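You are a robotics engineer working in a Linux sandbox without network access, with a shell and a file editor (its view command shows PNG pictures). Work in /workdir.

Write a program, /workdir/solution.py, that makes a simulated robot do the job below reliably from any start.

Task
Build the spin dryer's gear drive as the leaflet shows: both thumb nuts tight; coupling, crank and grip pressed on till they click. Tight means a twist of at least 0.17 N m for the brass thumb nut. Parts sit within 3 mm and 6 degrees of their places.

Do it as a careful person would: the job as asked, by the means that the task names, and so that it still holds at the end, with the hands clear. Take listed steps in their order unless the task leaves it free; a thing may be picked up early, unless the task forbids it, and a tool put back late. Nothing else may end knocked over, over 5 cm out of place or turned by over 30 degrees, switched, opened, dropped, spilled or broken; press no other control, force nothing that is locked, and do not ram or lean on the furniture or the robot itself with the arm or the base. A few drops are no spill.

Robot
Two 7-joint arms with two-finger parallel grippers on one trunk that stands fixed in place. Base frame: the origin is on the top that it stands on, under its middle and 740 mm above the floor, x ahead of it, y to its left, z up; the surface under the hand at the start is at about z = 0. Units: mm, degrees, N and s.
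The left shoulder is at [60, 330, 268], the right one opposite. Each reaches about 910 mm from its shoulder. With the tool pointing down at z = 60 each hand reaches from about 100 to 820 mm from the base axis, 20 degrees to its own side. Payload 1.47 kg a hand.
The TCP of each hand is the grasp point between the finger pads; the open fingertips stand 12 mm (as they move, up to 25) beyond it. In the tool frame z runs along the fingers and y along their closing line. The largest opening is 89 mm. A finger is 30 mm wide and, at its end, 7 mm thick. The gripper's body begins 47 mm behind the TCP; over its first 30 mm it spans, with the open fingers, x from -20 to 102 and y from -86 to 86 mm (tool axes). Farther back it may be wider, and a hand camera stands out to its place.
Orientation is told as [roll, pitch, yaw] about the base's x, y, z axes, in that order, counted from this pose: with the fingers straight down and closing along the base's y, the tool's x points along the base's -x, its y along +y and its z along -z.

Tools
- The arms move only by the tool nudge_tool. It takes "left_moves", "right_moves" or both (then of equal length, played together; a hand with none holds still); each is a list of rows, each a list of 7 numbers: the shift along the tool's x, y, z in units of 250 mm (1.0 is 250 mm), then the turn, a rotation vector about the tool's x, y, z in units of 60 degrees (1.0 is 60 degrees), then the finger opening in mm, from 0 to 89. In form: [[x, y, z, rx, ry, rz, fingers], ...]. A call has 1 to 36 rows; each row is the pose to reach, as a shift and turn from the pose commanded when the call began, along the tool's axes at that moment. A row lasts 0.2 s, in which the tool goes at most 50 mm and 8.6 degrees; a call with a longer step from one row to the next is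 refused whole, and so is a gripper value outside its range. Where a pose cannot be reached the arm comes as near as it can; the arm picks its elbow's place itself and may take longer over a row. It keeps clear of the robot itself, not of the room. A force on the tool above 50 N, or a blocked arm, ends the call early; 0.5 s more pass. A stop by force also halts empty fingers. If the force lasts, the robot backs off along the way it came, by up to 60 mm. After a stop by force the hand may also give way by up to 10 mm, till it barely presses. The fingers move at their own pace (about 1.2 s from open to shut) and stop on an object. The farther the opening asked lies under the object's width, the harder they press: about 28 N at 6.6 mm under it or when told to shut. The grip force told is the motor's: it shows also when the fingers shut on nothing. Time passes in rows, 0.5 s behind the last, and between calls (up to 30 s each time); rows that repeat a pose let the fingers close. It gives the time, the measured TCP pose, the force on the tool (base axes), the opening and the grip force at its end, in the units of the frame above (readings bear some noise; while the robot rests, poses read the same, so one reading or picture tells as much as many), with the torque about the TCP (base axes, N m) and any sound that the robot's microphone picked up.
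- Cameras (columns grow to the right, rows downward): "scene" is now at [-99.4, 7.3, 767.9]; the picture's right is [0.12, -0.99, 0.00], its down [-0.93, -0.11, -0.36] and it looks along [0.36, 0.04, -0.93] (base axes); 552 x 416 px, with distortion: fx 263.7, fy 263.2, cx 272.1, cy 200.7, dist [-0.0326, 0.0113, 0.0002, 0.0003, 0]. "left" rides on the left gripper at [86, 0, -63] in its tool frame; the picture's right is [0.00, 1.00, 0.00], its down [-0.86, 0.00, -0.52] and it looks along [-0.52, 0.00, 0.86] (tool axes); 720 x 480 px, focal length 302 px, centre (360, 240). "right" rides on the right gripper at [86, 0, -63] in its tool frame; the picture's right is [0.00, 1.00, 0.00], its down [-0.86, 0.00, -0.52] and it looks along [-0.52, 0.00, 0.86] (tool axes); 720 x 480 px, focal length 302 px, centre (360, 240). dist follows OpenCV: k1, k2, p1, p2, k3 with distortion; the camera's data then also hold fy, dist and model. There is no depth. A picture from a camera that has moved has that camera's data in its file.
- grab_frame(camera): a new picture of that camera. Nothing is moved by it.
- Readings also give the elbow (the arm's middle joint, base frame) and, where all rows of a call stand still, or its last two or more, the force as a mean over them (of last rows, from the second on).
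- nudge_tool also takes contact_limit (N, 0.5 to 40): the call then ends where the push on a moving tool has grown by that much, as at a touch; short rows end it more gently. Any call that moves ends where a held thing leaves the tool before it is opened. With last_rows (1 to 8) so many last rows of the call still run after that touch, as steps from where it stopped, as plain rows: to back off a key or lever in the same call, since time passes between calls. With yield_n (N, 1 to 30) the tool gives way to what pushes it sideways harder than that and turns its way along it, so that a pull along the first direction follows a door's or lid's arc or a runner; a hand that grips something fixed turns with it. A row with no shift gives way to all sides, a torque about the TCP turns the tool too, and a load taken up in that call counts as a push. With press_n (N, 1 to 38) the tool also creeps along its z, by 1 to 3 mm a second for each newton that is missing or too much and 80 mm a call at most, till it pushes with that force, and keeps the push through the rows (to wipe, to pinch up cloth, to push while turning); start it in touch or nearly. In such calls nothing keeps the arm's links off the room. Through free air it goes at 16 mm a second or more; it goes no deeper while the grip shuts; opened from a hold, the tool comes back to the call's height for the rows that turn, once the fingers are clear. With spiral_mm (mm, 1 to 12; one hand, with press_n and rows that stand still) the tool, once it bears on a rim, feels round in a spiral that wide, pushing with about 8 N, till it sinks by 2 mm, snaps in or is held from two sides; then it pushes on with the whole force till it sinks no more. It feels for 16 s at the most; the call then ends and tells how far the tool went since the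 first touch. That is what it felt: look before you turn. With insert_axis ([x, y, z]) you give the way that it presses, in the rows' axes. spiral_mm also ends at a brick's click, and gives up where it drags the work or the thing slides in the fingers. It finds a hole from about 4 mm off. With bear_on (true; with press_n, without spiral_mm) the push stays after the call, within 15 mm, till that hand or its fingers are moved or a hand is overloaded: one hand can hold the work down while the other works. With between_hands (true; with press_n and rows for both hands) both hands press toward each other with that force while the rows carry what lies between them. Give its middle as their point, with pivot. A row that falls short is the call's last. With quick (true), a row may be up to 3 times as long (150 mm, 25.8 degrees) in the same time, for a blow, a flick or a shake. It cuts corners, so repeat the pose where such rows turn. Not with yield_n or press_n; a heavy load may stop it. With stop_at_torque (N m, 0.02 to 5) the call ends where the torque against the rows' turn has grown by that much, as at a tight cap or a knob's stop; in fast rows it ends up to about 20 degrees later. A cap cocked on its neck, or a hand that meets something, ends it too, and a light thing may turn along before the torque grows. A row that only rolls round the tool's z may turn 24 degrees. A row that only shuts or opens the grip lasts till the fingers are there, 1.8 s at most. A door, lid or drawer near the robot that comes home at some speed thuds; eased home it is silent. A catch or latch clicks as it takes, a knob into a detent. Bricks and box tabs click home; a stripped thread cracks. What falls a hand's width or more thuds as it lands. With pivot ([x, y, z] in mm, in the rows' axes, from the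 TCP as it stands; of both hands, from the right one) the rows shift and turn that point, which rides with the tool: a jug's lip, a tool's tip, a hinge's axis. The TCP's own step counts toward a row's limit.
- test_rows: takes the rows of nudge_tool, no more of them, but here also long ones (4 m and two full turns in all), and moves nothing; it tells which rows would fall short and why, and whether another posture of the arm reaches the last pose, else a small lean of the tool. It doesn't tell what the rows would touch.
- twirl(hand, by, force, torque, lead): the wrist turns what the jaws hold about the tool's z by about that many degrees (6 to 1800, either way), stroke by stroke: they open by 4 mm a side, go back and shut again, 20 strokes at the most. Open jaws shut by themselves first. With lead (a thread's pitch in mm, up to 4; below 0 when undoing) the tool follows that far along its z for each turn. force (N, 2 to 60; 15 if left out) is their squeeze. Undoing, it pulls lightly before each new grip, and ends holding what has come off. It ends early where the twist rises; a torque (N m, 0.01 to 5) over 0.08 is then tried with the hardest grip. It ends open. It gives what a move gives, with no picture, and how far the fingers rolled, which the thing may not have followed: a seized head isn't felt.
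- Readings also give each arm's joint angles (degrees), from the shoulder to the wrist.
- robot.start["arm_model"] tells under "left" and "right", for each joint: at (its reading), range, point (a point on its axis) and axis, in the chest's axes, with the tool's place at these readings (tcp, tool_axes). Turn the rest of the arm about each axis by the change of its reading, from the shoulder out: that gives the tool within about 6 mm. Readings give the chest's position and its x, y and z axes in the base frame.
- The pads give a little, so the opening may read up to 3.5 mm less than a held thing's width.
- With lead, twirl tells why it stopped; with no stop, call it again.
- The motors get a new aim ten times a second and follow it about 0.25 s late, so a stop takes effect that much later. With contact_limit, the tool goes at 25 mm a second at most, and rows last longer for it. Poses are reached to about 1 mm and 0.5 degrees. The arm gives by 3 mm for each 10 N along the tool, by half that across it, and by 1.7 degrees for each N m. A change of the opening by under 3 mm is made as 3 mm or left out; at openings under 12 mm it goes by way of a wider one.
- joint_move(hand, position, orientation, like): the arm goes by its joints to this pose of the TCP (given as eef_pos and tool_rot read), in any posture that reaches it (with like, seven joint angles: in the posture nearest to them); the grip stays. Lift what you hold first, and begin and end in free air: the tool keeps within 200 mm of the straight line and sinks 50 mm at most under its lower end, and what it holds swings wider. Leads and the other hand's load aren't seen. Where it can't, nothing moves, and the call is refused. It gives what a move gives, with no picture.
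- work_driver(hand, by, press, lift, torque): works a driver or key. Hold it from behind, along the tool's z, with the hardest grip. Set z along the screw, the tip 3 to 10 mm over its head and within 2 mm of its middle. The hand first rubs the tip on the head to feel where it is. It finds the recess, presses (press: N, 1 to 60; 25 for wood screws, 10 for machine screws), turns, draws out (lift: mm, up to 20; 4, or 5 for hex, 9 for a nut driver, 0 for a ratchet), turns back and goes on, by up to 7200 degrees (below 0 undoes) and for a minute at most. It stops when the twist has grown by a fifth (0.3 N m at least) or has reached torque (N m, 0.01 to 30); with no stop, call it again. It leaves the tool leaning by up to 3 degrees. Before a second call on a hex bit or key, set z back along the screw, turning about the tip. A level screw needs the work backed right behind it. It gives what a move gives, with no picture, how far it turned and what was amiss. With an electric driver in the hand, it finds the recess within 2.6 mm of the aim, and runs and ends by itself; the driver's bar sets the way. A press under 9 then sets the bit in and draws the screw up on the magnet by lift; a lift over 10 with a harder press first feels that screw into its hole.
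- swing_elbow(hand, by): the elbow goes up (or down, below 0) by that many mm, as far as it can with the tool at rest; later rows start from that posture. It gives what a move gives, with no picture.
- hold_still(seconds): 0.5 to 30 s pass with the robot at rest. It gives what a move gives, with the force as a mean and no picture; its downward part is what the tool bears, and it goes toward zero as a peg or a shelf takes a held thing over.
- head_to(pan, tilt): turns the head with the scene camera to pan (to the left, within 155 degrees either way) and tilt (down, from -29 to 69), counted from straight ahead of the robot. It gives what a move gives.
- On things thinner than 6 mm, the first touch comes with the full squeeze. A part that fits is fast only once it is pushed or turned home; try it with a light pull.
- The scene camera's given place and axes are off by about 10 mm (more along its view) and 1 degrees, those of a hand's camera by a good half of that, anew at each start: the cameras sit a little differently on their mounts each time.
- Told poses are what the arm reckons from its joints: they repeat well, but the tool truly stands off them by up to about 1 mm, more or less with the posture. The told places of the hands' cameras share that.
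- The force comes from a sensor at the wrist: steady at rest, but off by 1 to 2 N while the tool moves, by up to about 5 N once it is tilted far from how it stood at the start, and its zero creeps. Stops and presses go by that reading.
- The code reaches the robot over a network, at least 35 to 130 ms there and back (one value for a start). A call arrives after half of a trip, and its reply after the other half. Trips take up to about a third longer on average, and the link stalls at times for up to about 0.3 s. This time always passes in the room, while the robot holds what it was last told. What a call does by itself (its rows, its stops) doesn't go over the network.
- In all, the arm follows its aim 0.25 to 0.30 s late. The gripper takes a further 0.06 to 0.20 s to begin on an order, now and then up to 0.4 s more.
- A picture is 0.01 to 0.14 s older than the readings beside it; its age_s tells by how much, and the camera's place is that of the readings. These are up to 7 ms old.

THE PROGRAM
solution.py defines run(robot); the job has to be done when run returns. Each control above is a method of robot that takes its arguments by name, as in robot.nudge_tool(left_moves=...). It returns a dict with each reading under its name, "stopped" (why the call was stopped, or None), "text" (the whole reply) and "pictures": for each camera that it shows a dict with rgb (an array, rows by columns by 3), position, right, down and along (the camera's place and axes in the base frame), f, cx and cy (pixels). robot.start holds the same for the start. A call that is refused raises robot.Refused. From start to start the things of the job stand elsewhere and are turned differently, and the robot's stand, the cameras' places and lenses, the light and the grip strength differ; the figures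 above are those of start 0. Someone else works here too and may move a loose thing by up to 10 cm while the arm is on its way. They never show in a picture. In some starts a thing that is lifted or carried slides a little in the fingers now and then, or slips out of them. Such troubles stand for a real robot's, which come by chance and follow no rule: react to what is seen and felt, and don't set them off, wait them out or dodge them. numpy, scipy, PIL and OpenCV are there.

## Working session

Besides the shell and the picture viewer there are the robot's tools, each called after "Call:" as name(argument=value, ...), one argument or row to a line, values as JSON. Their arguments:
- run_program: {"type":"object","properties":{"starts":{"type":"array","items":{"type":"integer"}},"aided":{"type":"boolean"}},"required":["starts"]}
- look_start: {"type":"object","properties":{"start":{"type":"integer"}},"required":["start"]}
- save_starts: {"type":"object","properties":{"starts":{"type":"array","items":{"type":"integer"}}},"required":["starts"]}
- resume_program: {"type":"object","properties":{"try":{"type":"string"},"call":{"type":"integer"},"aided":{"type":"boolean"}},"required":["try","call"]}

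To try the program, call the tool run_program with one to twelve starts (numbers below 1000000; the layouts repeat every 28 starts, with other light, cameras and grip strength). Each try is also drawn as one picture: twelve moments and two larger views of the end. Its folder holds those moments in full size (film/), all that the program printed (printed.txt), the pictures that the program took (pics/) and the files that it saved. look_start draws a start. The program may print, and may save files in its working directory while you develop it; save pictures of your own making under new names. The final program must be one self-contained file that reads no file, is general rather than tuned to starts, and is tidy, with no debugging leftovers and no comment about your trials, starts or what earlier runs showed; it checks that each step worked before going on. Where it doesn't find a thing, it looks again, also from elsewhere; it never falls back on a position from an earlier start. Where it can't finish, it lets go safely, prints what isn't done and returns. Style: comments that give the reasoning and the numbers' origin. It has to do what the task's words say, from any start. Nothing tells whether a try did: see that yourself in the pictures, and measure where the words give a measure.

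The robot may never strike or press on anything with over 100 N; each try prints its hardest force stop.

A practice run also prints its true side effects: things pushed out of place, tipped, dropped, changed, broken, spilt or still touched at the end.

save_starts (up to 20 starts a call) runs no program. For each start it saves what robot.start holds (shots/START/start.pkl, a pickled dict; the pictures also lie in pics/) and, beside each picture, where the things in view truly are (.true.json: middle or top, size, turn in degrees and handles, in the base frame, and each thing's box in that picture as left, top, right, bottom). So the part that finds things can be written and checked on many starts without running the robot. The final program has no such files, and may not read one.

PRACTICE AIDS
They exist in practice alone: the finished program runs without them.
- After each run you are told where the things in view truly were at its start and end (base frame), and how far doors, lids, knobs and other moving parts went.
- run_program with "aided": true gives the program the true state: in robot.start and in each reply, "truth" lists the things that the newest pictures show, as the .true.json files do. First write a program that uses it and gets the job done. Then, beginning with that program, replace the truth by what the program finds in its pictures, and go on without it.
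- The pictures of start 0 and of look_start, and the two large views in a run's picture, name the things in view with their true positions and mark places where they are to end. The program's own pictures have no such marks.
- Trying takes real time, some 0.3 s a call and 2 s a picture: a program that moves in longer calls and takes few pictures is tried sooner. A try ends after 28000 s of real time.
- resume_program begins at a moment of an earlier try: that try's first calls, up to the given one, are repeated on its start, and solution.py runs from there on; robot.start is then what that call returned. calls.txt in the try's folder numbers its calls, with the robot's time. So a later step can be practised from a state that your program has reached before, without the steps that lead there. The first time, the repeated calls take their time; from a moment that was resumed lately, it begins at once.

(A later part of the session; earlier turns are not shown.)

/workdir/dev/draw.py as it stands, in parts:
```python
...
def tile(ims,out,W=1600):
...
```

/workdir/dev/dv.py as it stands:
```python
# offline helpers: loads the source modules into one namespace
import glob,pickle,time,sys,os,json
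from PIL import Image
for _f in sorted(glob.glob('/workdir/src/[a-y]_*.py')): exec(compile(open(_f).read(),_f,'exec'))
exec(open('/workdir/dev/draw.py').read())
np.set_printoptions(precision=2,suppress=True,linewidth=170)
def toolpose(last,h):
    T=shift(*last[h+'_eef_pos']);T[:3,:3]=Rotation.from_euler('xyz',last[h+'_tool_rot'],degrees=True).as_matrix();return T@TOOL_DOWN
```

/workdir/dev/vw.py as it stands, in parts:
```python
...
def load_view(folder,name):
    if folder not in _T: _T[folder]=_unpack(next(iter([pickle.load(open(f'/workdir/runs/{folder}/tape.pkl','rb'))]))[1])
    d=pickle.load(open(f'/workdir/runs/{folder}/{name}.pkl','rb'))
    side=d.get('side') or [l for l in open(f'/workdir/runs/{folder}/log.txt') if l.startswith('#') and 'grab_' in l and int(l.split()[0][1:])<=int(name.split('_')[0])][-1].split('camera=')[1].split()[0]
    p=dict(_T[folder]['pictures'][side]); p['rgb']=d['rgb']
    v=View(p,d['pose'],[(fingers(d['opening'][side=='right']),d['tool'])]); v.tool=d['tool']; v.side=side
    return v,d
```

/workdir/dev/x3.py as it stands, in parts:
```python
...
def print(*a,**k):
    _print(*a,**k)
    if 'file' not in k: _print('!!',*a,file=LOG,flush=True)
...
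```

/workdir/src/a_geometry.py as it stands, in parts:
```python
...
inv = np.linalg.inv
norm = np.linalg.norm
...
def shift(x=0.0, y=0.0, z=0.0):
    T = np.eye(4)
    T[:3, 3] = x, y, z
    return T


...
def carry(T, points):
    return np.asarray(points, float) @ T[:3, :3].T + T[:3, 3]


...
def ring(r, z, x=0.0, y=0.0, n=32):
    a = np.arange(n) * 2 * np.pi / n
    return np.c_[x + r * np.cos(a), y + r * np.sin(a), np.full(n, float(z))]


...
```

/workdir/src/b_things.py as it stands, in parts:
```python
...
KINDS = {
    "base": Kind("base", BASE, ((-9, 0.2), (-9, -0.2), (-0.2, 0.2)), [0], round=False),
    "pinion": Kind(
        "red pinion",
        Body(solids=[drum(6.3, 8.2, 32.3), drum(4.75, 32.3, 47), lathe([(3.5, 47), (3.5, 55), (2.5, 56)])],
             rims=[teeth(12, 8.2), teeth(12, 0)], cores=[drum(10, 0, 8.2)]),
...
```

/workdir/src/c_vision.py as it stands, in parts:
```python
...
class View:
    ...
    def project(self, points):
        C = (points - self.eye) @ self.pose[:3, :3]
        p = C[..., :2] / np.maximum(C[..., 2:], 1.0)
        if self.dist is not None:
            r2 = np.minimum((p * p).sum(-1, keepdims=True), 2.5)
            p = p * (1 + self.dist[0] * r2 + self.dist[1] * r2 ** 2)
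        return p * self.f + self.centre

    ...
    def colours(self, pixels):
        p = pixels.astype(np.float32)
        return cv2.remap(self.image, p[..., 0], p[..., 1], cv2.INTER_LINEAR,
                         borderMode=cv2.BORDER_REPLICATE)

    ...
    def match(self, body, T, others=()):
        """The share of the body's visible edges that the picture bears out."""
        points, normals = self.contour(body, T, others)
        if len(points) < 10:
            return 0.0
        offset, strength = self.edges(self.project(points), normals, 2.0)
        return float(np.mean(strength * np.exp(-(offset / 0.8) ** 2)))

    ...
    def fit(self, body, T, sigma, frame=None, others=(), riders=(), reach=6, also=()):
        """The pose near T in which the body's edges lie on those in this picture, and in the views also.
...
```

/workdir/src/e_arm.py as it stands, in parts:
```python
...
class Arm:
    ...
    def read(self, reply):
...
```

```bash
cd /workdir && cat src/i_fitting.py src/y_run.py; cat dev/build.sh dev/x_common.py
```

```text
# ---------------------------------------------------------------------------------------------
# Building the drive
# ---------------------------------------------------------------------------------------------

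# For each part, from the stack of measured heights: x and z of its seat on the base (the grip's on
# the crank), how far above that its pin ends, and how far above it a light push may leave it.
SEATS = {
    "pinion": (PIN_X["pinion"], 12, 24, 2.5),
    "white": (PIN_X["white"], 12, 32.5, 2.5),
    "spacer": (PIN_X["yellow"], PLATE_TOP, 30, 2.5),
    "yellow": (PIN_X["yellow"], 23, 17, 2.5),
    "bridge": (0, PILLAR_TOP, 40.5, 2.5),
    "nut": (STUD_X, 52, 11, 8),  # its thread takes 6 mm above the bridge
    "coupling": (PIN_X["pinion"], 59, 9, 8.5),
    "crank": (PIN_X["yellow"], 74, 11, 6),
    "grip": (CRANK_ARM, 12.5, 25, 15),
}
PRESSED = {"coupling": 16, "crank": 12.2, "grip": 37.9}  # and the height on which to press them
FASTENED = ("nut", *PRESSED)
MESHES = {"white": ("pinion", 0), "yellow": ("white", 0.5)}  # its 12-toothed mate, its own phase


def fit_to_mount(part, G, width, within):
    """Whether the tool at G has a part by its proper hold, and along its axis to within that angle."""
    return tilt(G) > 180 - within and norm(G[:2, 3]) < 16 and width < part.kind.hold[0] + 5


class Fitter(Handler):
    TIGHT = 0.26  # N m: half as much again as the task asks, for the wrist reads to about 0.04

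    def part(self, key):
        return next(p for p in self.parts if p.key == key)

    def spin(self, T):
        return heading((inv(self.base.pose) @ T)[:, 0])

    def mark_spin(self, key):
        part = self.part(key)
        return np.angle(part.votes) / (2 * np.pi) * part.kind.mark[1]

    def seat(self, part):
        x, z = SEATS[part.key][:2]
        host = self.part("crank") if part.key == "grip" else self.base
        return host.pose @ shift(-x if part is self.part("nut") else x, 0, z)

    def spins(self, part):
        """The turns on its seat with which a part goes on."""
        if part.key in MESHES:
            # The mate stands towards +x: where it shows a tooth, this gear has to show a gap.
            mate, phase = MESHES[part.key]
            mate_teeth = (self.mark_spin(mate) - 180) / 30
            return (np.arange(round(360 / part.kind.pitch)) + 0.5 - mate_teeth - phase) * part.kind.pitch
        if part.key == "crank":
            return [180 + self.mark_spin("yellow")]
        return range(0, 360, 15) if part.kind.round else [0]

    def rate_mounting(self, side, part, holds, width, most=36):
        """The worth of mounting a part, for each of these tool poses in its frame and each spin."""
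        spins = self.spins(part)
        spins = spins[::max(1, len(spins) // most)]
        goals = [self.seat(part) @ turn(z=a) @ G for G in holds for a in spins]
        return self.rate(side, goals, width + 8, [part]).reshape(len(holds), -1)

    def fit_arm(self, part):
        """The side whose arm can mount a part best, and the worth that is good enough for that."""
        width, holds, _ = grasps(part, shift(z=100), *part.kind.hold)
        holds = [G for G in holds if G[2, 2] < -0.99 and abs(G[1, 0]) < 0.01]
        best = {side: self.rate_mounting(side, part, holds, width, 12).max() for side in self.arms}
        side = max(best, key=best.get)
        if best[side] <= 0:
            raise Trouble(f"no hand can get to the {part.kind.name}'s place")
        return side, min(8, 0.7 * best[side])

    def ways_to_take(self, part, fit_side, enough, cramped):
        """(merit, side, hold, width, opening): best such that it can be mounted as held, else set down better."""
        choices = []
        for (width, holds, drawbacks), side in itertools.product(all_grasps(part, cramped), self.arms):
            opening = width + (7 if cramped else 16)
            worth = self.rate(side, part.pose @ holds, opening, [part])
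            far = norm(self.base.pose[:3, 3] - SHOULDER[side]) / 100  # the far arm has to push the other one aside
            plumb = [k for k, G in enumerate(holds)
                     if worth[k] >= enough and fit_to_mount(part, G, width, 5) and tilt(part.pose) < 10]
            mounting = self.rate_mounting(side, part, holds[plumb], width, 6).max(1) if plumb else []
            choices += [(100 + min(worth[k], m, 14) + (worth[k] + m) / 20 - far, side, holds[k], width, opening)
                        for k, m in zip(plumb, mounting) if m >= enough]
            if any(choice[0] > 50 for choice in choices):
                continue
            places = self.spots(part, {side, fit_side})
            for k in [k for k in np.argsort(drawbacks - worth) if worth[k] > 0][:12]:
                goals = places @ rest_for(part.kind, holds[k]) @ holds[k]
                setting = self.rate(side, goals, width + 16, [part]).max()
                if setting > 0:
                    choices.append((min(worth[k], setting, 18) - drawbacks[k] - far / 2, side, holds[k], width, opening))
        return choices

    def pick(self, part, fit_side, enough):
        choices = self.ways_to_take(part, fit_side, enough, cramped=False)
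        if not choices:
            self.scout()
            choices = self.ways_to_take(part, fit_side, enough, cramped=True)
        if not choices:
            return self.drag(part)
        _, side, *grasp = max(choices, key=lambda choice: choice[0])
        self.take(self.arms[side], part, *grasp)

    def look_for(self, part):
        """Find a lost part. One that fell may lie on anything near, or may have dropped onto its pin."""
        if not part.fallen or part.circled:
            return self.search([self.study(arm) for arm in self.arms.values()
                                if part.last_place is not None and norm(arm.pose[:3, 3] - part.last_place) < 300])
        part.circled = True
        views = self.circle(part.last_place)
        on_top = [T for view in views for _, _, T in self.spot(view, [part])]
        score, T = free_sighting(views, part.key, part.last_place, self.things(), on_top)
        if score < self.SURE:
            return self.search(views)
        part.pose, on = T, inv(self.seat(part)) @ T
        if norm(on[:2, 3]) < 3 and tilt(on) < 8 and on[2, 3] < SEATS[part.key][3] + 2.5:
            self.inspect(views[-1], part)
            part.done = part.key not in FASTENED

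    def regard_base(self, view, hiding=()):
        """Measure the base, and with it what is on it, as this arm in this posture sees it."""
        placed = [p for p in self.parts if p.placed]
        level = shift(z=-self.base.pose[2, 3])
        T = view.fit(FITTINGS, level @ self.base.pose, [1, 1, 0.3, 0, 0, 0.3], others=hiding,
                     riders=[(p.body, level @ p.pose) for p in placed])
        for p in placed + [self.base]:
            p.pose = T @ inv(self.base.pose) @ p.pose
        for part in [p for p in placed if p.kind.mark]:
            self.regard_mark(view, part, [*hiding, *self.things([part])])

    def regard_mark(self, view, part, others):
        """Teeth are faint in one picture, so all pictures vote on them, the newer ones more."""
        (mark, pitch), shares = part.kind.mark, np.arange(8) / 8
        fits = [view.match(mark, framed(self.base.pose, part.pose) @ turn(z=s * pitch), others) for s in shares]
        part.votes = 0.7 * part.votes + np.dot(fits, np.exp(2j * np.pi * shares))

    def regard_crank(self, view, hiding):
        """The crank turns freely and sags on its shaft by 2 or 3 degrees, which moves its pin."""
        crank = self.part("crank")
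        others = [*hiding, *self.things([crank, self.part("grip")])]
        seat = framed(turn(z=heading(crank.pose[:, 0])), self.seat(crank))
        fits = [view.fit(crank.body, seat @ turn(z=a) @ turn(y=sag), [0.5, 0, 0, 0, 2, 3], seat, others, reach=4)
                for a in (0, -3, 3, -6, 6) for sag in (1, 3.5)]
        crank.pose = max(fits, key=lambda U: view.match(crank.body, U, others))

    def mount(self, arm, spin):
        part, (_, _, entry, slack) = arm.load[0], SEATS[arm.load[0].key]

        def goal(up=0.0):
            return self.seat(part) @ shift(z=up) @ turn(z=spin) @ inv(arm.load[1])

        part.attempts += 1
        self.come_over(arm, goal())
        stands = [goal(entry + 12)]
        if part.key == "bridge":  # right over its place it would hide the whole base
            stands = [stands[0] @ shift(y=y) for y in (-45, 45)]
        arm.go(stands[np.argmax(self.rate(arm.side, stands, arm.opening))], mm=5, contact_limit=6)
        view = arm.look()
        hiding = [(part.body, self.regard_load(arm, view))]
        self.regard_base(view, hiding)
        if part.key == "grip":
            self.regard_crank(view, hiding)
        if norm((goal(entry + 12) - arm.pose)[:2, 3]) > 5:
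            arm.go(goal(entry + 12), mm=5, contact_limit=6)
        arm.go(goal(entry + 3), mm=2, degrees=4, contact_limit=6)
        arm.clicked = False
        self.insert(arm, goal()[2, 3], slack)
        if part.key == "crank":  # the leaflet has it point over the nut; the gears turn with it
            self.twist(arm, np.linspace(0, wrap(180 - self.spin(arm.pose @ arm.load[1])), 12).clip(-45, 45), repeat=2)
        if part.key in PRESSED:  # above about 22 N a part slides in the fingers
            arm.push(19, arm.pose[2, 3] - goal()[2, 3] + 8)
        self.feel_load(arm)
        part.pose = framed(turn(z=heading((arm.pose @ arm.load[1])[:, 0])), self.seat(part))
        part.placed, part.votes, part.done, arm.load = True, 0j, arm.clicked, None
        arm.set_fingers(arm.opening + 8)
        self.leave(arm)
        if not part.done:
            self.inspect(arm.look(), part)
            part.done = part.key not in FASTENED

    def twist(self, arm, angles, repeat=0, **options):
        """Turn the load about its own axis."""
        held = arm.load[1]
        arm.play([arm.pose @ held @ turn(z=a) @ inv(held) for a in [*angles] + [angles[-1]] * repeat], **options)

    def insert(self, arm, seat_z, slack):
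        """Lower the load onto its pin, feeling for the pin and for the gaps between teeth."""
        part = arm.load[0]
        swing = {"white": 7, "yellow": 6, "bridge": 1, "crank": 14}.get(part.key, 4)  # over half a tooth
        for wide, way in itertools.product((1, 2), ("lower", "spiral", "twist")):
            if way == "lower":
                way_down = self.seat(part)[:3, 2] * (seat_z - 3 - arm.pose[2, 3])
                arm.line(shift(*way_down) @ arm.pose, mm=2, contact_limit=4)
            elif way == "spiral":
                arm.play([arm.pose] * 3, press_n=8, spiral_mm=1 + wide)
            else:
                self.twist(arm, wide * swing * np.sin(np.linspace(0, 2 * np.pi, 25)), press_n=5)
            self.feel_load(arm)
            # The arm gives by 0.3 mm for each newton, which its readings don't show.
            if arm.pose[2, 3] - seat_z < slack or arm.clicked:
                return
        raise Trouble(f"the {part.kind.name} won't go on")

    def inspect(self, view, part):
        """See that a part is on its pin, and how far above its seat."""
        part.placed = False
        self.regard_base(view, [(part.body, part.pose)])
        if part.key == "grip":
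            self.regard_crank(view, [(part.body, part.pose)])
        others, seat, (*_, slack) = self.things([part]), self.seat(part), SEATS[part.key]
        stand = seat @ turn(z=heading((inv(seat) @ part.pose)[:, 0])) @ turn(y=2 * (part.key == "crank"))
        loose = [1, 1, 3, 1, 1, 3] if part.key == "grip" else [0.4, 0.4, 3, 0, 2 * (part.key == "crank"), 3]
        fits = [view.fit(part.body, stand @ shift(z=up), loose, stand, others, reach=4) for up in np.arange(0, slack + 10, 3)]
        T = max(fits, key=lambda U: view.match(part.body, U, others))
        if view.match(part.body, T, others) < self.THERE:
            part.lose(T[:3, 3])
            part.fallen = True
            raise Trouble(f"the {part.kind.name} is not on its pin")
        part.pose, height = T, T[2, 3] - seat[2, 3]
        if height > slack + 2.5:  # a picture from above tells a height to about that
            raise Trouble(f"the {part.kind.name} sits too high")
        part.placed = True
        if part.kind.mark:
            self.regard_mark(view, part, others)
        return height

    def find_again(self, view, part, reach):
        if part.placed:
            self.inspect(view, part)
        else:
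            super().find_again(view, part, reach)

    def best_hand(self, part, goals, opening):
        worth = {side: self.rate(side, goals, opening, [part]) for side in self.arms}
        # A hand that is over the part already may as well stay as it is.
        _, side, k = max((w - min(norm(self.arms[side].pose - above(goals[k], self.RISE)), 30) / 10, side, k)
                         for side in worth for k, w in enumerate(worth[side]))
        if worth[side][k] <= 0:
            raise Trouble(f"no hand can get to the {part.kind.name}")
        return self.arms[side], goals[k]

    def press(self, part):
        """Press a part home with the shut fingertips, which lie across one of the coupling's dogs."""
        goals = [part.pose @ turn(z=a) @ shift(z=PRESSED[part.key] + 4 + fingertip(0)) @ TOOL_DOWN
                 for a in range(30, 360, 60)]
        arm, goal = self.best_hand(part, goals, 0)
        self.reach_for(arm, part, goal, 0, reaches=[10])
        arm.clicked = False
        arm.line(shift(z=-10) @ arm.pose, mm=1.5, contact_limit=4)
        arm.push(44, SEATS[part.key][3] + 3)  # the robot stops by itself at 50 N
        part.done = arm.clicked
        self.leave(arm)
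        if not part.done:
            raise Trouble(f"the {part.kind.name} has not clicked")

    def free_rolls(self, arm, nut, opening):
        """The ends of the longest stroke, of up to 168 degrees, that wrist and room allow."""
        rolls = np.arange(-168, 169, 12)
        Q = arm.joints + np.outer(SENSE[arm.side] * rolls, np.eye(7)[6])
        free = (abs(Q[:, 6]) < 165) & (self.air(arm.side, Q, hand_balls(opening), [nut], close=True).min(1) > 4)
        first = rolls[~free & (rolls < 0)].max(initial=-180) + 12
        last = rolls[~free & (rolls > 0)].min(initial=180) - 12
        stroke = min(last - first, 168)
        if stroke < 36:
            raise Trouble("there is no room to turn the nut")
        first = np.clip(-stroke // 2, first, last - stroke)
        self.make_room(arm, Q[(rolls >= first) & (rolls <= first + stroke)])
        return first, first + stroke

    def screw(self, nut):
        """Run a nut down in quick strokes, then tighten it with the hardest grip."""
        width, low, _ = nut.kind.hold
        goals = [nut.pose @ turn(z=a) @ shift(z=low + fingertip(width)) @ TOOL_DOWN for a in range(0, 360, 15)]
        arm, goal = self.best_hand(nut, goals, width + 9)
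        self.reach_for(arm, nut, goal, width + 9)
        roll, (first, last) = 0, self.free_rolls(arm, nut, width + 13)
        to_go, push = nut.pose[2, 3] - self.seat(nut)[2, 3], 0.6  # mm; the push makes about 2 N

        def grip_anew(back, rise):
            shares = np.linspace(0, 1, int(np.ceil(abs(back) / 24)) + 1).tolist() + [1] * 3
            arm.play([arm.pose @ shift(z=-s * rise) @ turn(z=s * back) for s in shares], [width + 9] * (len(shares) - 1) + [0])
            if arm.stopped or abs(arm.opening - width) > 3:
                raise Trouble(f"the fingers lost the nut: {arm.stopped}")

        for k in range(int(360 * (to_go + 3) / (last - first)) + 1):  # the thread's pitch is 1 mm
            grip_anew(first - roll, push if k else 0)
            start, stroke = arm.pose, last - first
            shares = np.linspace(0, 1, int(np.ceil(stroke / 24)) + 1)[1:].tolist() + [1]
            arm.play([start @ shift(z=s * (stroke / 360 + push)) @ turn(z=s * stroke) for s in shares], stop_at_torque=0.15)
            roll = first + (heading((inv(start) @ arm.pose)[:, 0]) + 6) % 360 - 6
            if arm.stopped:
                break
        for _ in range(4):
            grip_anew(first - roll, 0)
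            start = arm.pose
            twist = arm.tighten(min(last - first, 90), self.TIGHT)
            roll = first + heading((inv(start) @ arm.pose)[:, 0])
            if twist > 0.8 * self.TIGHT:
                break
        else:
            raise Trouble("the nut does not get tight")
        self.leave(arm)
        nut.done = self.inspect(arm.look(), nut) < 3.5
        if not nut.done:
            raise Trouble("the nut binds before it is down")

    def advance(self, part):
        """Do whatever comes next for this part."""
        arm = next((arm for arm in self.arms.values() if arm.load), None)
        if part.placed:
            return self.screw(part) if part.key == "nut" else self.press(part)
        if part.pose is None and not arm:
            return self.look_for(part)
        fit_side, enough = self.fit_arm(part)
        if not arm:
            return self.pick(part, fit_side, enough)
        G = inv(arm.load[1])
        worth = self.rate_mounting(arm.side, part, [G], arm.opening)[0]
        # A part that lay aslant may have shifted as the fingers shut: it is stood up and taken anew.
        sits_well = fit_to_mount(part, G, arm.opening, 12) and tilt(part.lay) < 10
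        if sits_well and worth.max() >= 0.6 * enough and part.attempts < 2:
            self.mount(arm, self.spins(part)[np.argmax(worth)])
        else:
            self.set_down(arm, fit_side)

    def aim_crank(self):
        """Turn the crank by its grip till it points over the nut, as in the leaflet."""
        grip, crank = self.part("grip"), self.part("crank")
        width, low, _ = grip.kind.hold
        for _ in range(3):
            goals = [shift(*self.seat(grip)[:3, 3]) @ turn(z=a) @ shift(z=low + 5 + fingertip(width)) @ TOOL_DOWN
                     for a in range(0, 360, 15)]
            arm, goal = self.best_hand(grip, goals, width + 16)
            self.reach_for(arm, grip, goal, width + 16, reaches=[])
            view, before = arm.look(), self.seat(grip)
            self.regard_base(view)
            self.regard_crank(view, [(grip.body, before)])
            grip.pose, miss = self.seat(grip), wrap(180 - self.spin(crank.pose))
            if abs(miss) < 3:  # half of what the task allows
                return
            arm.go(shift(*(grip.pose - before)[:3, 3]) @ goal, mm=5, contact_limit=6)
            arm.set_fingers(0)
            shaft = self.seat(crank)
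            swing = shaft @ turn(z=miss) @ inv(shaft)
            arm.line(framed(arm.pose, swing @ arm.pose), mm=2, contact_limit=8)
            crank.pose, grip.pose = swing @ crank.pose, swing @ grip.pose
            self.leave(arm)

    def attempt(self, step, *arguments):
        """Do a step; if it goes wrong, say why, get the hands clear and return the reason."""
        try:
            step(*arguments)
        except (Trouble, self.robot.Refused) as trouble:
            print(trouble)
            if isinstance(trouble, Blocked) and "held thing" not in str(trouble):
                self.shunned.append(self.errand)
            if step != self.leave:
                for arm in self.arms.values():
                    self.attempt(self.leave, arm)
            return str(trouble)

    def build(self):
        if all(self.attempt(self.survey) for _ in range(2)):
            return
        for part in self.parts:
            troubles, self.shunned = [], []
            # Give up after 40 steps, or when the same trouble has come six times.
            while not part.done:
                if len(troubles) == 40 or any(troubles.count(one) == 6 for one in troubles if one):
                    return
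                troubles.append(self.attempt(self.advance, part))
        if self.attempt(self.aim_crank):
            self.attempt(self.aim_crank)

    def let_go(self):
        """Leave nothing in the hands: failing a better place, a part goes back to where it was taken."""
        for arm in self.arms.values():
            for _ in range(3):
                if arm.load:
                    self.attempt(self.set_down, arm, arm.side)
            if arm.load:
                self.attempt(self.put, arm, arm.load[0].lay)


def run(robot):
    fitter = Fitter(robot)
    fitter.build()
    fitter.let_go()
    undone = [part.kind.name for part in fitter.parts if not part.done]
    print("Not done: " + ", ".join(undone) if undone else "The gear drive is built.")
#!/bin/bash
# usage: build.sh [dev files...]
cd /workdir; cat src/[a-y]_*.py "$@" > solution.py; python -c "import ast;ast.parse(open('/workdir/solution.py').read())"

# ---- development only
import pickle,time,os
np.set_printoptions(precision=2,suppress=True,linewidth=170)
NAMES={'red pinion':'pinion','white double gear':'white','black spacer':'spacer','yellow crank gear':'yellow','silver bridge plate':'bridge','brass thumb nut':'nut','green coupling':'coupling','grey crank':'crank','black crank grip':'grip'}
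LOG=open('log.txt','w')
def log(*a): print(*a,file=LOG,flush=True)
def _pack(r):
    r=dict(r); r['pictures']={k:{**p,'rgb':cv2.imencode('.png',p['rgb'],[cv2.IMWRITE_PNG_COMPRESSION,1])[1]} for k,p in (r.get('pictures') or {}).items()}; return r
def _unpack(r):
    if isinstance(r,str): return r
    r=dict(r); r['pictures']={k:{**p,'rgb':cv2.imdecode(p['rgb'],1)} for k,p in r['pictures'].items()}; return r
def tape(folder):
    out=[]
    with open(folder+'/tape.pkl','rb') as f:
        while True:
            try: out.append(pickle.load(f))
            except EOFError: return out
class Spy:
    """Logs and records calls; with /workdir/dev/resume.txt ('folder call') the first calls come from that try's tape."""
    def __init__(s,r,old=None):
        s.r=r; s.Refused=r.Refused; s.n=0; s.old=old or []; s.out=open('tape.pkl','wb')
        if old is None and 'arm_model' not in r.start or old is None and r.start['time_s']>0:
            folder,n=open('/workdir/dev/resume.txt').read().split(); s.old=tape('/workdir/runs/'+folder)[:int(n)+1]
        s.start=_unpack(s.old[0][1]) if s.old else r.start
        s.truth=s.start.get('truth'); pickle.dump(('start',_pack(s.start)),s.out)
    def __getattr__(s,name):
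        def call(**kw):
            s.n+=1; f1=lambda v:' '.join('%g'%x for x in np.round(np.ravel(v),1)+0.)
            short=' '.join(f'{k[0]}{len(v)}[{f1(np.array(v[-1])*[250,250,250,60,60,60,1])}]' if k.endswith('_moves') else f'{k}={f1(v) if isinstance(v,list) else v}' for k,v in kw.items() if k not in('like','position','orientation'))
            if s.n<len(s.old):
                if s.old[s.n][0]!=name: log('TAPE MISMATCH',s.n,name,s.old[s.n][0]); raise SystemExit('tape mismatch')
                r=_unpack(s.old[s.n][1])
            else:
                try: r=getattr(s.r,name)(**kw)
                except s.Refused as x: r=str(x)
            pickle.dump((name,r if isinstance(r,str) else _pack(r)),s.out); s.out.flush()
            if isinstance(r,str): log('#%d'%s.n,name,short,kw.get('position'),kw.get('orientation'),'REFUSED',r); raise s.Refused(r)
            if r.get('truth'): s.truth=r['truth']
            h=kw.get('hand') or ('left' if 'left_moves' in kw else 'right')
            if 'time_s' in r:
                extra=[l for l in r['text'].split('\n') if not l.startswith(('time_s','left_','right_','chest','head pan','left joints allow','right joints allow')) and l!=r['stopped']]
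                st=(r['stopped'] or '').replace('the force on the tool changed by as much as was asked','touch').split('; the commanded pose')[0].replace('stopped in ','')
                log('#%d'%s.n,name[:5],short,'| t%.0f'%r['time_s'],f1(r[h+'_eef_pos']),'/',f1(r[h+'_tool_rot']),'F',f1(r[h+'_force']),'Tz',r[h+'_wrist_torque'][2],'w',r[h+'_grip_width'],r[h+'_grip_force'],('q '+f1(np.round(r[h+'_joint angles']))) if name=='joint_move' else '','STOP '+st if st else '',' | '.join(extra)[:500])
            else: log('#%d'%s.n,name[:5],short,r['text'][:300] if name!='grab_frame' else '')
            return r
        return call
```

```bash
cd /workdir && cat dev/x3.py dev/p4.py dev/p4.sh dev/g2.py dev/vw.py dev/seg.sh dev/m.py dev/pics.py dev/ed.py; nproc; free -g; df -h /workdir; ls runs; du -sh runs
```

```text
import traceback
exec(open('/workdir/dev/draw.py').read())
def show(T): return 'None' if T is None else f'{T[:3,3].round(1)} y{heading(T[:,0]):.1f} t{tilt(T):.1f}'
N=[0]
def save(b,v,items,name,others=()):
    name=f'{b.robot.n:03d}_{name}'
    try: tile([draw(v,items,3,20,others=others),draw(v,items,3,20,others=others,dots=False)],name+'.png')
    except Exception as e: log('draw',e)
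    pickle.dump(dict(rgb=v.rgb,pose=v.pose,tool=v.tool,side=[k for k,a in b.arms.items() if getattr(a,'view',None) is v][0] if any(getattr(a,'view',None) is v for a in b.arms.values()) else None,items=[T for _,T in items],opening=[a.opening for a in b.arms.values()],all=[(p.key,p.pose,p.placed) for p in [b.base]+b.parts]),open(name+'.pkl','wb'))
def truth(b,part,T):
    if not b.robot.truth or T is None: return ''
    c=carry(T,part.body.points); c=(c.min(0)+c.max(0))/2
    ts=[t for t in b.robot.truth if NAMES.get(t['name'])==part.key]
    if not ts: return 'TRUTH unseen'
    t=min(ts,key=lambda t:norm(np.array(t['centre'])-c))
    return f"TRUTH d{(c-np.array(t['centre'])).round(1)} y{t['yaw']} t{t['tilt']} z{t['foot_top_z']}"
_look=Arm.look
def look(s,picture=None):
    s.view=_look(s,picture); return s.view
Arm.look=look
_print=print
def print(*a,**k):
    _print(*a,**k)
    if 'file' not in k: _print('!!',*a,file=LOG,flush=True)
class Dev(Fitter):
    def find_again(s,view,part,reach):
        T0=part.pose
        if part.placed: return super().find_again(view,part,reach)
        try: super().find_again(view,part,reach)
        finally:
            T=T0 if part.pose is None else part.pose; o=s.things([part])
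            log('  seen',part.key,show(part.pose),'d',(T-T0)[:2,3].round(1),'m%.2f'%view.match(part.body,T,o),truth(s,part,T)); save(s,view,[(part.body,T)],part.key+'_seen',o)
    def take(s,arm,part,G,width,opening):
        log('TAKE',part.key,arm.side,G[:3,3].round(1),'lean %.0f'%(180-tilt(G)),'rate %.1f'%s.rate(arm.side,[part.pose@G],opening,[part])[0],'cpu %.0f'%time.process_time())
        super().take(arm,part,G,width,opening); h=arm.load[1]; T=arm.view.tool@h
        log('  held',h[:3,3].round(1),'m%.2f'%arm.view.match(part.body,T),truth(s,part,T)); save(s,arm.view,[(part.body,T)],part.key+'_shut')
    def regard_load(s,arm,view):
        part,h0=arm.load
        try: T=super().regard_load(arm,view)
        except Trouble: save(s,view,[(part.body,view.tool@h0)],part.key+'_loadbad'); log(truth(s,part,view.tool@h0)); raise
        log('  load',arm.load[1][:3,3].round(1),turn_of(arm.load[1]@inv(h0)).round(1),'m%.2f'%view.match(part.body,T),truth(s,part,T)); save(s,view,[(part.body,T)],part.key+'_load'); return T
    def regard_base(s,view,hiding=()):
        super().regard_base(view,hiding); log('  base',show(s.base.pose),'m%.2f'%view.match(FITTINGS,s.base.pose,[*hiding,*s.things([s.base])]),' '.join(f'{p.key}:{s.mark_spin(p.key):.0f}({abs(p.votes):.2f})' for p in s.parts if p.placed and p.kind.mark))
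    def regard_crank(s,view,hiding):
        super().regard_crank(view,hiding); c=s.part('crank'); log('  crank',show(inv(s.seat(c))@c.pose),'m%.2f'%view.match(c.body,c.pose,hiding)); save(s,view,[(c.body,c.pose)],'crank_on',hiding)
    def mount(s,arm,spin):
        part=arm.load[0]; log('MOUNT',part.key,'spin %.0f'%spin,'rate %.1f'%s.rate(arm.side,[s.seat(part)@turn(z=spin)@inv(arm.load[1])],arm.opening+8)[0]); super().mount(arm,spin)
    def insert(s,arm,z,slack):
        p=arm.pose; log('  insert to z %.1f'%z); super().insert(arm,z,slack); log('  gap %.1f'%(arm.pose[2,3]-z),'side',(arm.pose-p)[:2,3].round(1))
    def set_down(s,arm,side): log('SETDOWN',arm.load[0].key,side); super().set_down(arm,side)
    def inspect(s,view,part):
        T0=part.pose
        try: return super().inspect(view,part)
        finally:
            T=T0 if part.pose is None else part.pose; o=s.things([part])
            log('  INSPECT',part.key,show(inv(s.seat(part))@T),'m%.2f'%view.match(part.body,T,o),truth(s,part,T)); save(s,view,[(part.body,T)],part.key+'_after',o)
    def screw(s,nut): log('SCREW'); super().screw(nut)
    def press(s,part): log('PRESS',part.key); super().press(part)
    def search(s,views=()):
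        s.searches=getattr(s,'searches',0)+1
        if s.searches>CAP-5: raise RuntimeError('too many searches')
        log('SEARCH'); super().search(views); log('  found',' '.join(p.key+str(p.pose[:2,3].round())+('' if tilt(p.pose)<5 else 't%.0f'%tilt(p.pose)) for p in [s.base]+s.parts if p.pose is not None and not p.placed))
    def attempt(s,step,*a):
        r=super().attempt(step,*a); s.troubles=getattr(s,'troubles',0)+bool(r)
        if s.troubles>CAP: raise RuntimeError('too many troubles')
        return r
    def drag(s,part): log('DRAG',part.key); super().drag(part)
    def aim_crank(s): log('AIM'); super().aim_crank()
    def circle(s,place):
        log('CIRCLE',place.round()); views=super().circle(place); s.circ=(views,place,s.things()); return views
_fs=free_sighting
def free_sighting(views,kind,near,others,on_top):
    t0=time.process_time(); score,T=_fs(views,kind,near,others,on_top); b=BENCH[0]; part=b.part(kind)
    log('  FREE',kind,'%.2f'%score,show(T),'on base',show(None if T is None else inv(b.base.pose)@T),truth(b,part,T),'%.0fs'%(time.process_time()-t0))
    name=f'{b.robot.n:03d}_{kind}_free'
    pickle.dump(dict(views=[(cv2.imencode('.png',v.rgb)[1],v.pose,v.tool,v.f,v.centre,np.packbits(v.blind),np.packbits(v.top)) for v in views],kind=kind,near=near,on_top=on_top,T=T,truth=b.robot.truth,
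        things=[(p.key,p.pose) for p in [b.base]+b.parts if p.pose is not None]+[('rest',U) for _,U in b.rest]),open(name+'.pkl','wb'))
    if T is not None: tile([draw(v,[(part.body,T)],2,40,others=others) for v in views],name+'.png')
    return score,T
BENCH=[]; CAP=14
def run(robot):
    robot=Spy(robot); b=Dev(robot); BENCH.append(b)
    try: b.build(); b.let_go()
    except Exception: print('\n'.join(l for l in traceback.format_exc().split('\n') if '^^' not in l)[-500:])
    print('done:',sum(p.done for p in b.parts),'cpu %.0f'%time.process_time(),'trust',np.array([a.trust for a in b.arms.values()]))
# kinematic dry run of the planner on all layouts
exec(open('/workdir/dev/dv.py').read()); exec(open('/workdir/dev/truth.py').read().split("if __name__")[0])
NAMES={'red pinion':'pinion','white double gear':'white','black spacer':'spacer','yellow crank gear':'yellow','silver bridge plate':'bridge','brass thumb nut':'nut','green coupling':'coupling','grey crank':'crank','black crank grip':'grip'}
B=pickle.load(open('/workdir/dev/bases.pkl','rb')); OUT=[]
def jm(s,q): s.joints=np.array(q); s.pose=frames(s.side,q)[2][0]; s.stopped=None; s.moves=getattr(s,'moves',0)+1
def play(s,poses,openings=None,**o):
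    q,ok=postures(s.side,poses[-1]); q=q[0]; q[6]=s.joints[6]+wrap(q[6]-s.joints[6]); s.joints=q; s.pose=frames(s.side,q)[2][0]; s.stopped=None
    if openings: s.asked=s.opening=openings[-1]
Arm.joint_move=jm; Arm.play=play; Arm.look=lambda s,p=None:None
class Mock(Fitter):
    def find_again(s,*a): pass
    def put(s,arm,place): part,h=arm.load; s.come_over(arm,place@inv(h)); arm.go(place@inv(h)); part.pose=place; arm.load=None; s.leave(arm)
    def regard_load(s,*a): pass
    def take(s,arm,part,G,w,o):
        OUT.append('%s%.0f'%(arm.side[0],s.rate(arm.side,[part.pose@G],o,[part])[0])+('' if G[2,2]<-.99 else '/%.0f'%(180-tilt(G))))
        s.reach_for(arm,part,part.pose@G,o); arm.opening=w; arm.asked=0; arm.load=part,inv(G); part.lay=part.pose; part.lose(part.pose[:3,3]); s.leave(arm)
    def mount(s,arm,spin):
        part,h=arm.load; T=s.seat(part)@turn(z=spin); OUT.append('M%.0f'%s.rate(arm.side,[T@inv(h)],arm.opening+8)[0])
        s.come_over(arm,T@inv(h)); arm.go(T@inv(h)); arm.load=None; part.pose=T; part.placed=True; arm.set_fingers(arm.opening+8)
        if part.key=='nut': OUT.append('s%d'%np.ptp(s.free_rolls(arm,part,34)))
        s.leave(arm); part.done=True
    def scout(s): pass
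    def drag(s,p): raise Trouble("    DRAG")
    def search(s,*a): raise SystemError
for st in map(int,sys.argv[1:]):
    class R:
        class Refused(Exception): pass
    R.start=pickle.load(open(f'/workdir/shots/{st}/start.pkl','rb')); b=Mock(R); b.base.pose,edges,_,_=B[st]; c=b.room.cells
    b.room.height[Room.inside(edges,c)>0]=0; nuts=[5,6]
    for t in truth(st):
        k=NAMES.get(t['name']); F=shift(*t['centre'][:2])@turn(z=t['yaw']); L=carry(inv(F),c)
        if 'leaflet' in t['name']: b.room.height=np.maximum(b.room.height,np.where((abs(L[...,0])<220)&(L[...,1]>-105),np.clip((L[...,1]+110)*3.5,0,280),0))
        elif 'bin' in t['name']: b.room.height[(abs(L[...,0])<70)&(abs(L[...,1])<100)]=170
        elif k:
            p=b.parts[nuts.pop()] if k=='nut' else b.part(k); K=KINDS[k]
            T=turn(z=t['yaw']+{'crank':180,'grip':90}.get(k,0))@K.rests[st%2 if k=='crank' else 0]; m=carry(T,K.body.middle)
            p.pose=shift(*(np.array(t['centre'][:2])-m[:2]))@T
            if k=='bridge': b.rest=[(REST,shift(z=-14)@p.pose)]
    b.room.height=b.room.height.astype(np.float32); b.chart(); OUT.clear(); t0=time.time()
    for a in b.arms.values(): a.opening=50
    for p in b.parts:
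        OUT.append('|'+p.key[:2])
        if p.pose is None: p.pose=b.seat(p)@turn(z=b.spins(p)[0]); p.placed=True; continue
        for k in range(9):
            try: b.advance(p)
            except Trouble as e:
                if OUT[-1]!="[%s]"%str(e)[4:30]: OUT.append("[%s]"%str(e)[4:30])
                b.shunned.append(b.errand); [b.leave(a) for a in b.arms.values()]
            if p.done: break
        else:
            OUT.append('FAIL'); p.pose=b.seat(p)@turn(z=b.spins(p)[0]); p.placed=True
            for a in b.arms.values(): a.load=None
    print(st,' '.join(OUT),'%.0fs'%(time.time()-t0),flush=True)
#!/bin/bash
cd /workdir; export OMP_NUM_THREADS=1 OPENBLAS_NUM_THREADS=1
echo "$@" | tr ' ' '\n' | xargs -P2 -n1 timeout 200 python dev/p4.py 2>&1 | sort -n | cut -c1-330
exec(open('/workdir/dev/vw.py').read())
for f in ('025_start11','025_start12','025_start5','025_start4'):
    for p in sorted(glob.glob(f'runs/{f}/*_grip_seen.pkl'))[:7]:
        n=p.split('/')[-1][:-4]; v,d=load_view(f,n); T=d['items'][0]; b=KINDS['grip'].body; o=[]
        for U in (T,b.flipped(T,1)):
            U=v.fit(b,U,[3,3,0,0,0,4],shift(*carry(U,b.middle)),reach=6); o.append((round(v.match(b,U),2),mouth_agrees(v,U)))
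        print(f[-2:],n[:3],o,end=' | ')
    print()
exec(open('/workdir/dev/replay.py').read())
_T={}
def load_view(folder,name):
    if folder not in _T: _T[folder]=_unpack(next(iter([pickle.load(open(f'/workdir/runs/{folder}/tape.pkl','rb'))]))[1])
    d=pickle.load(open(f'/workdir/runs/{folder}/{name}.pkl','rb'))
    side=d.get('side') or [l for l in open(f'/workdir/runs/{folder}/log.txt') if l.startswith('#') and 'grab_' in l and int(l.split()[0][1:])<=int(name.split('_')[0])][-1].split('camera=')[1].split()[0]
    p=dict(_T[folder]['pictures'][side]); p['rgb']=d['rgb']
    v=View(p,d['pose'],[(fingers(d['opening'][side=='right']),d['tool'])]); v.tool=d['tool']; v.side=side
    return v,d
#!/bin/bash
# seg.sh folder pattern nlines [occurrence]
f=$(ls -d /workdir/runs/$1)/log.txt; n=$(grep -n "$2" $f | sed -n "${4:-1}p" | cut -d: -f1); sed -n "$n,+$3p" $f | sed 's/contact_limit/cl/; s/(right hand)//; s/(left hand)//; s/nudge //; s/  */ /g' | grep -v "grab_" | cut -c1-${W:-170}
# montage of the left halves (overlay) of saved pictures: m.py folder name...
import sys,glob,numpy as np,cv2
from PIL import Image
exec(open('/workdir/dev/draw.py').read().split('def tile')[1].join(['def tile','']))
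f=glob.glob('/workdir/runs/'+sys.argv[1]+'*')[0]; ims=[]
for n in sys.argv[2:]:
    p=sorted(glob.glob(f'{f}/{n}*.png'))[0]; im=np.array(Image.open(p).convert('RGB'))
    h,w=im.shape[:2]
    im=im[:,:w//2] if w>900 or (im[:,:w//2]==im[:,w-w//2:]).all(2).mean()>.5 else im[:h//2]
    s=min(1,520/max(im.shape[:2])); im=cv2.resize(im,None,fx=s,fy=s,interpolation=cv2.INTER_AREA).copy()
    cv2.putText(im,p.split('/')[-1][:-4],(3,14),0,.5,(255,255,0),1); ims.append(im)
tile(ims,'/workdir/dev/v.png')
# pics.py folder call... : the pictures of these calls, and the truth of some things
exec(open('/workdir/dev/replay.py').read())
tp=tape('/workdir/runs/'+sys.argv[1]); ims=[]
for n in sys.argv[3:]:
    r=_unpack(tp[int(n)][1]); (c,p),=r['pictures'].items(); ims.append(p['rgb'])
    print(n,[(t['centre'],t['yaw'],t['tilt'],t['foot_top_z']) for t in r.get('truth',[]) if sys.argv[2] in t['name']])
tile(ims,'dev/v.png',1450)
def sub(f,a,b,n=1):
    f='/workdir/'+f; s=open(f).read(); assert s.count(a)>=1,(f,a); open(f,'w').write(s.replace(a,b,n))
def between(f,a,b,new):
    f='/workdir/'+f; s=open(f).read(); i=s.index(a); j=s.index(b,i) if b else len(s); open(f,'w').write(s[:i]+new+s[j:])
2
               total        used        free      shared  buff/cache   available
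Mem:               3           0           3           0           0           3
Swap:              0           0           0
Filesystem      Size  Used Avail Use% Mounted on
/dev/vda        252G  3.0G   79G   4% /
017_start0
017_start1
018_start6
019_start6
020_start0
020_start1
020_start2
020_start3
021_start3
022_start3
023_start3
024_start3
025_start10
025_start11
025_start12
025_start4
025_start5
025_start7
025_start8
025_start9
026_start10
027_start9
1.5G	runs
```

```bash
cd /workdir && cat dev/replay.py dev/draw.py && cat > dev/g3.py <<'E'
exec(open('/workdir/dev/vw.py').read())
ims=[]
for f in sorted(glob.glob('runs/0[12]*')):
    f=f.split('/')[-1]
    for p in sorted(glob.glob(f'runs/{f}/*_grip_seen.pkl'))[:6]:
        n=p.split('/')[-1][:-4]
        try: v,d=load_view(f,n)
        except Exception as e: continue
        T=d['items'][0]; b=KINDS['grip'].body
        T=v.fit(b,T,[3,3,0,0,0,4],shift(*carry(T,b.middle)),reach=6)
        eye=carry(inv(T),v.eye); end=np.clip(eye[2],0,37.9); fac=abs(eye[2]-end)/norm(eye)
        hole,face=(np.array([v.colours(v.project(carry(T,ring(r,end+z)))[None])[0].mean(1) for z in range(-3,4)]) for r in (2,6.5))
        a=hole.mean(1)/face.mean(1); m=hole.mean(1)/np.median(face,1); q=np.median(hole,1)/np.percentile(face,25,axis=1)
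        print(f[-8:],n[:3],'m%.2f'%v.match(b,T),'fac%.2f'%fac,'end%.0f'%end,'mean %.2f med %.2f q %.2f'%(a.min(),m.min(),q.min()),q.round(2))
        c=v.project(carry(T,[0,0,end])).round().astype(int); im=cv2.getRectSubPix(v.rgb,(70,70),tuple(map(float,c))); im=cv2.resize((255*(im/255)**.6).astype(np.uint8),None,fx=2,fy=2); cv2.putText(im,f[-2:]+' '+n[:3]+' %.2f'%q.min(),(2,12),0,.45,(255,0,0)); ims.append(im)
tile(ims,'dev/v.png',1400)
E
python dev/g3.py
```

```text
# offline: rebuild the room from a try's pictures (first n calls) 
exec(open('/workdir/dev/dv.py').read())
os.chdir('/tmp'); exec(open('/workdir/dev/x_common.py').read()); os.chdir('/workdir')
def rebuild(folder,n=10**9):
    tp=tape('/workdir/runs/'+folder)[:n]
    class R:
        class Refused(Exception): pass
        start=_unpack(tp[0][1])
    b=Fitter(R); b.scan_scene(R.start['pictures']['scene'])
    for s,a in b.arms.items(): b.room.learn(b.study(a,R.start['pictures'][s]))
    for name,r in tp[1:]:
        r=_unpack(r)
        if isinstance(r,str): continue
        if name=='grab_frame':
            (c,p),=r['pictures'].items()
            if c=='scene': b.scan_scene(p)
            else: b.room.learn(b.study(b.arms[c],p))
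        else:
            for a in b.arms.values(): a.read(r)
    b.chart(); return b
def roommap(b,out='dev/v.png'):
    H=np.max([z*(plan<0) for z,plan in b.room.slabs],axis=0)
    im=cv2.applyColorMap(np.uint8(H*0.9),cv2.COLORMAP_JET)[...,::-1].copy(); im[b.room.inside(b.room.walls,b.room.cells)<0]//=2
    for body,T in b.things()+STAND:
        P=carry(T,body.points); P=P[P[:,2]<330]; im[b.room.index(P)]=255
    Image.fromarray(cv2.resize(im[::-1,::-1],None,fx=2,fy=2,interpolation=0)).save(out)
from PIL import Image
def draw(v,items,scale=3,pad=14,gain=1.4,others=(),around=None,dots=True):
    P=[v.project(v.contour(b,T,others,step=1.5)[0]) for b,T in items]; P=np.vstack(P+[np.zeros((0,2))])
    Q=P if around is None else v.project(np.atleast_2d(around))
    if not len(Q): Q=np.array([[0,0],v.size])
    lo=np.clip(Q.min(0)-pad,0,v.size-10).astype(int);hi=np.clip(Q.max(0)+pad,lo+10,v.size).astype(int)
    im=cv2.resize(v.rgb[lo[1]:hi[1],lo[0]:hi[0]],None,fx=scale,fy=scale,interpolation=cv2.INTER_CUBIC)
    im=(255*(im/255.)**(1/gain)).astype(np.uint8)
    if dots:
      for p in ((P-lo+.5)*scale-.5).round().astype(int):
        if 0<=p[0]<im.shape[1] and 0<=p[1]<im.shape[0]: im[p[1],p[0]]=(255,0,255)
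    return im
def tile(ims,out,W=1600):
    rows=[[]];x=0
    for im in ims:
        if x+im.shape[1]>W and rows[-1]: rows.append([]);x=0
        rows[-1].append(im);x+=im.shape[1]
    W=max(sum(i.shape[1] for i in r) for r in rows)
    H=sum(max(i.shape[0] for i in r) for r in rows);o=np.zeros((H,W,3),np.uint8);y=0
    for r in rows:
        x=0
        for im in r: o[y:y+im.shape[0],x:x+im.shape[1]]=im;x+=im.shape[1]
        y+=max(i.shape[0] for i in r)
    Image.fromarray(o).save(out)
0_start2 377 m0.85 fac0.11 end38 mean 0.82 med 0.95 q 1.06 [1.26 1.24 1.22 1.06 1.09 1.14 1.2 ]
0_start2 379 m0.68 fac0.31 end38 mean 0.74 med 0.75 q 0.84 [1.02 1.02 1.06 1.12 0.98 0.84 0.85]
0_start2 395 m0.69 fac0.13 end38 mean 0.87 med 0.85 q 1.05 [1.24 1.25 1.15 1.05 1.2  1.08 1.06]
0_start2 397 m0.53 fac0.00 end31 mean 1.20 med 1.37 q 1.71 [1.71 2.01 2.06 2.37 2.29 2.47 2.56]
0_start2 415 m0.96 fac0.72 end38 mean 1.01 med 1.01 q 1.02 [1.14 1.06 1.02 1.02 1.03 1.05 1.09]
0_start2 417 m0.93 fac0.47 end38 mean 0.64 med 0.57 q 1.02 [2.84 2.68 1.15 1.12 1.08 1.04 1.02]
_start11 326 m0.61 fac0.59 end38 mean 0.06 med 0.06 q 0.06 [0.06 0.13 0.28 0.87 1.04 0.98 0.91]
_start11 328 m0.47 fac0.70 end38 mean 0.14 med 0.14 q 0.15 [0.15 0.18 0.18 0.27 0.36 0.44 0.74]
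_start11 345 m0.96 fac0.71 end38 mean 0.07 med 0.07 q 0.08 [0.08 0.09 0.13 0.15 0.28 0.58 0.83]
_start11 347 m0.72 fac0.48 end38 mean 0.13 med 0.13 q 0.15 [0.15 0.17 0.27 0.62 1.34 1.56 1.42]
_start11 397 m0.94 fac0.72 end38 mean 0.02 med 0.02 q 0.02 [0.02 0.02 0.03 0.05 0.09 0.18 0.35]
_start11 399 m0.67 fac0.49 end38 mean 0.03 med 0.02 q 0.03 [0.03 0.03 0.04 0.18 0.49 1.39 1.56]
_start12 342 m0.85 fac0.58 end38 mean 0.10 med 0.10 q 0.10 [0.1  0.21 0.45 1.56 1.03 0.92 0.97]
_start12 344 m0.81 fac0.69 end38 mean 0.21 med 0.20 q 0.23 [0.24 0.23 0.24 0.27 0.46 0.63 0.89]
_start12 363 m0.80 fac0.72 end38 mean 0.08 med 0.08 q 0.08 [0.09 0.08 0.1  0.18 0.22 0.6  1.07]
_start12 365 m0.55 fac0.50 end38 mean 0.18 med 0.18 q 0.20 [0.2  0.25 0.29 0.48 1.06 1.25 1.25]
_start12 403 m0.78 fac0.72 end38 mean 0.01 med 0.01 q 0.01 [0.01 0.02 0.02 0.04 0.09 0.26 0.49]
_start12 405 m0.49 fac0.50 end38 mean 0.02 med 0.02 q 0.02 [0.02 0.02 0.03 0.12 0.63 0.89 2.12]
5_start4 325 m0.75 fac0.00 end21 mean 0.83 med 0.98 q 1.32 [1.42 1.37 1.35 1.35 1.32 1.41 1.32]
5_start4 329 m0.73 fac0.00 end13 mean 1.16 med 1.19 q 1.41 [1.44 1.51 1.52 1.56 1.54 1.49 1.41]
5_start4 331 m0.78 fac0.00 end12 mean 1.31 med 1.37 q 1.77 [1.78 1.85 1.81 1.82 1.79 1.77 1.8 ]
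5_start4 345 m0.72 fac0.59 end38 mean 0.64 med 0.82 q 0.90 [1.03 1.08 1.07 1.05 0.99 0.95 0.9 ]
5_start4 347 m0.64 fac0.69 end38 mean 1.01 med 1.00 q 1.06 [1.06 1.07 1.08 1.06 1.13 1.25 1.41]
5_start4 366 m0.89 fac0.72 end38 mean 0.89 med 0.98 q 1.00 [1.03 1.02 1.01 1.01 1.   1.01 1.01]
5_start5 348 m0.55 fac0.55 end38 mean 0.06 med 0.06 q 0.07 [0.07 0.11 0.33 1.26 1.22 1.05 0.85]
5_start5 352 m0.64 fac0.47 end0 mean 0.14 med 0.12 q 0.14 [0.67 0.66 0.54 0.17 0.14 0.42 1.17]
5_start5 356 m0.56 fac0.51 end0 mean 0.11 med 0.10 q 0.13 [0.98 1.07 0.56 0.14 0.13 0.27 1.23]
5_start5 358 m0.49 fac0.57 end38 mean 0.14 med 0.13 q 0.15 [0.15 0.17 0.2  0.62 1.45 1.04 0.99]
5_start5 362 m0.64 fac0.48 end0 mean 0.15 med 0.13 q 0.14 [0.69 0.71 0.53 0.17 0.14 0.47 1.18]
5_start5 366 m0.57 fac0.51 end0 mean 0.08 med 0.07 q 0.09 [0.85 1.03 0.58 0.1  0.09 0.21 0.97]
```

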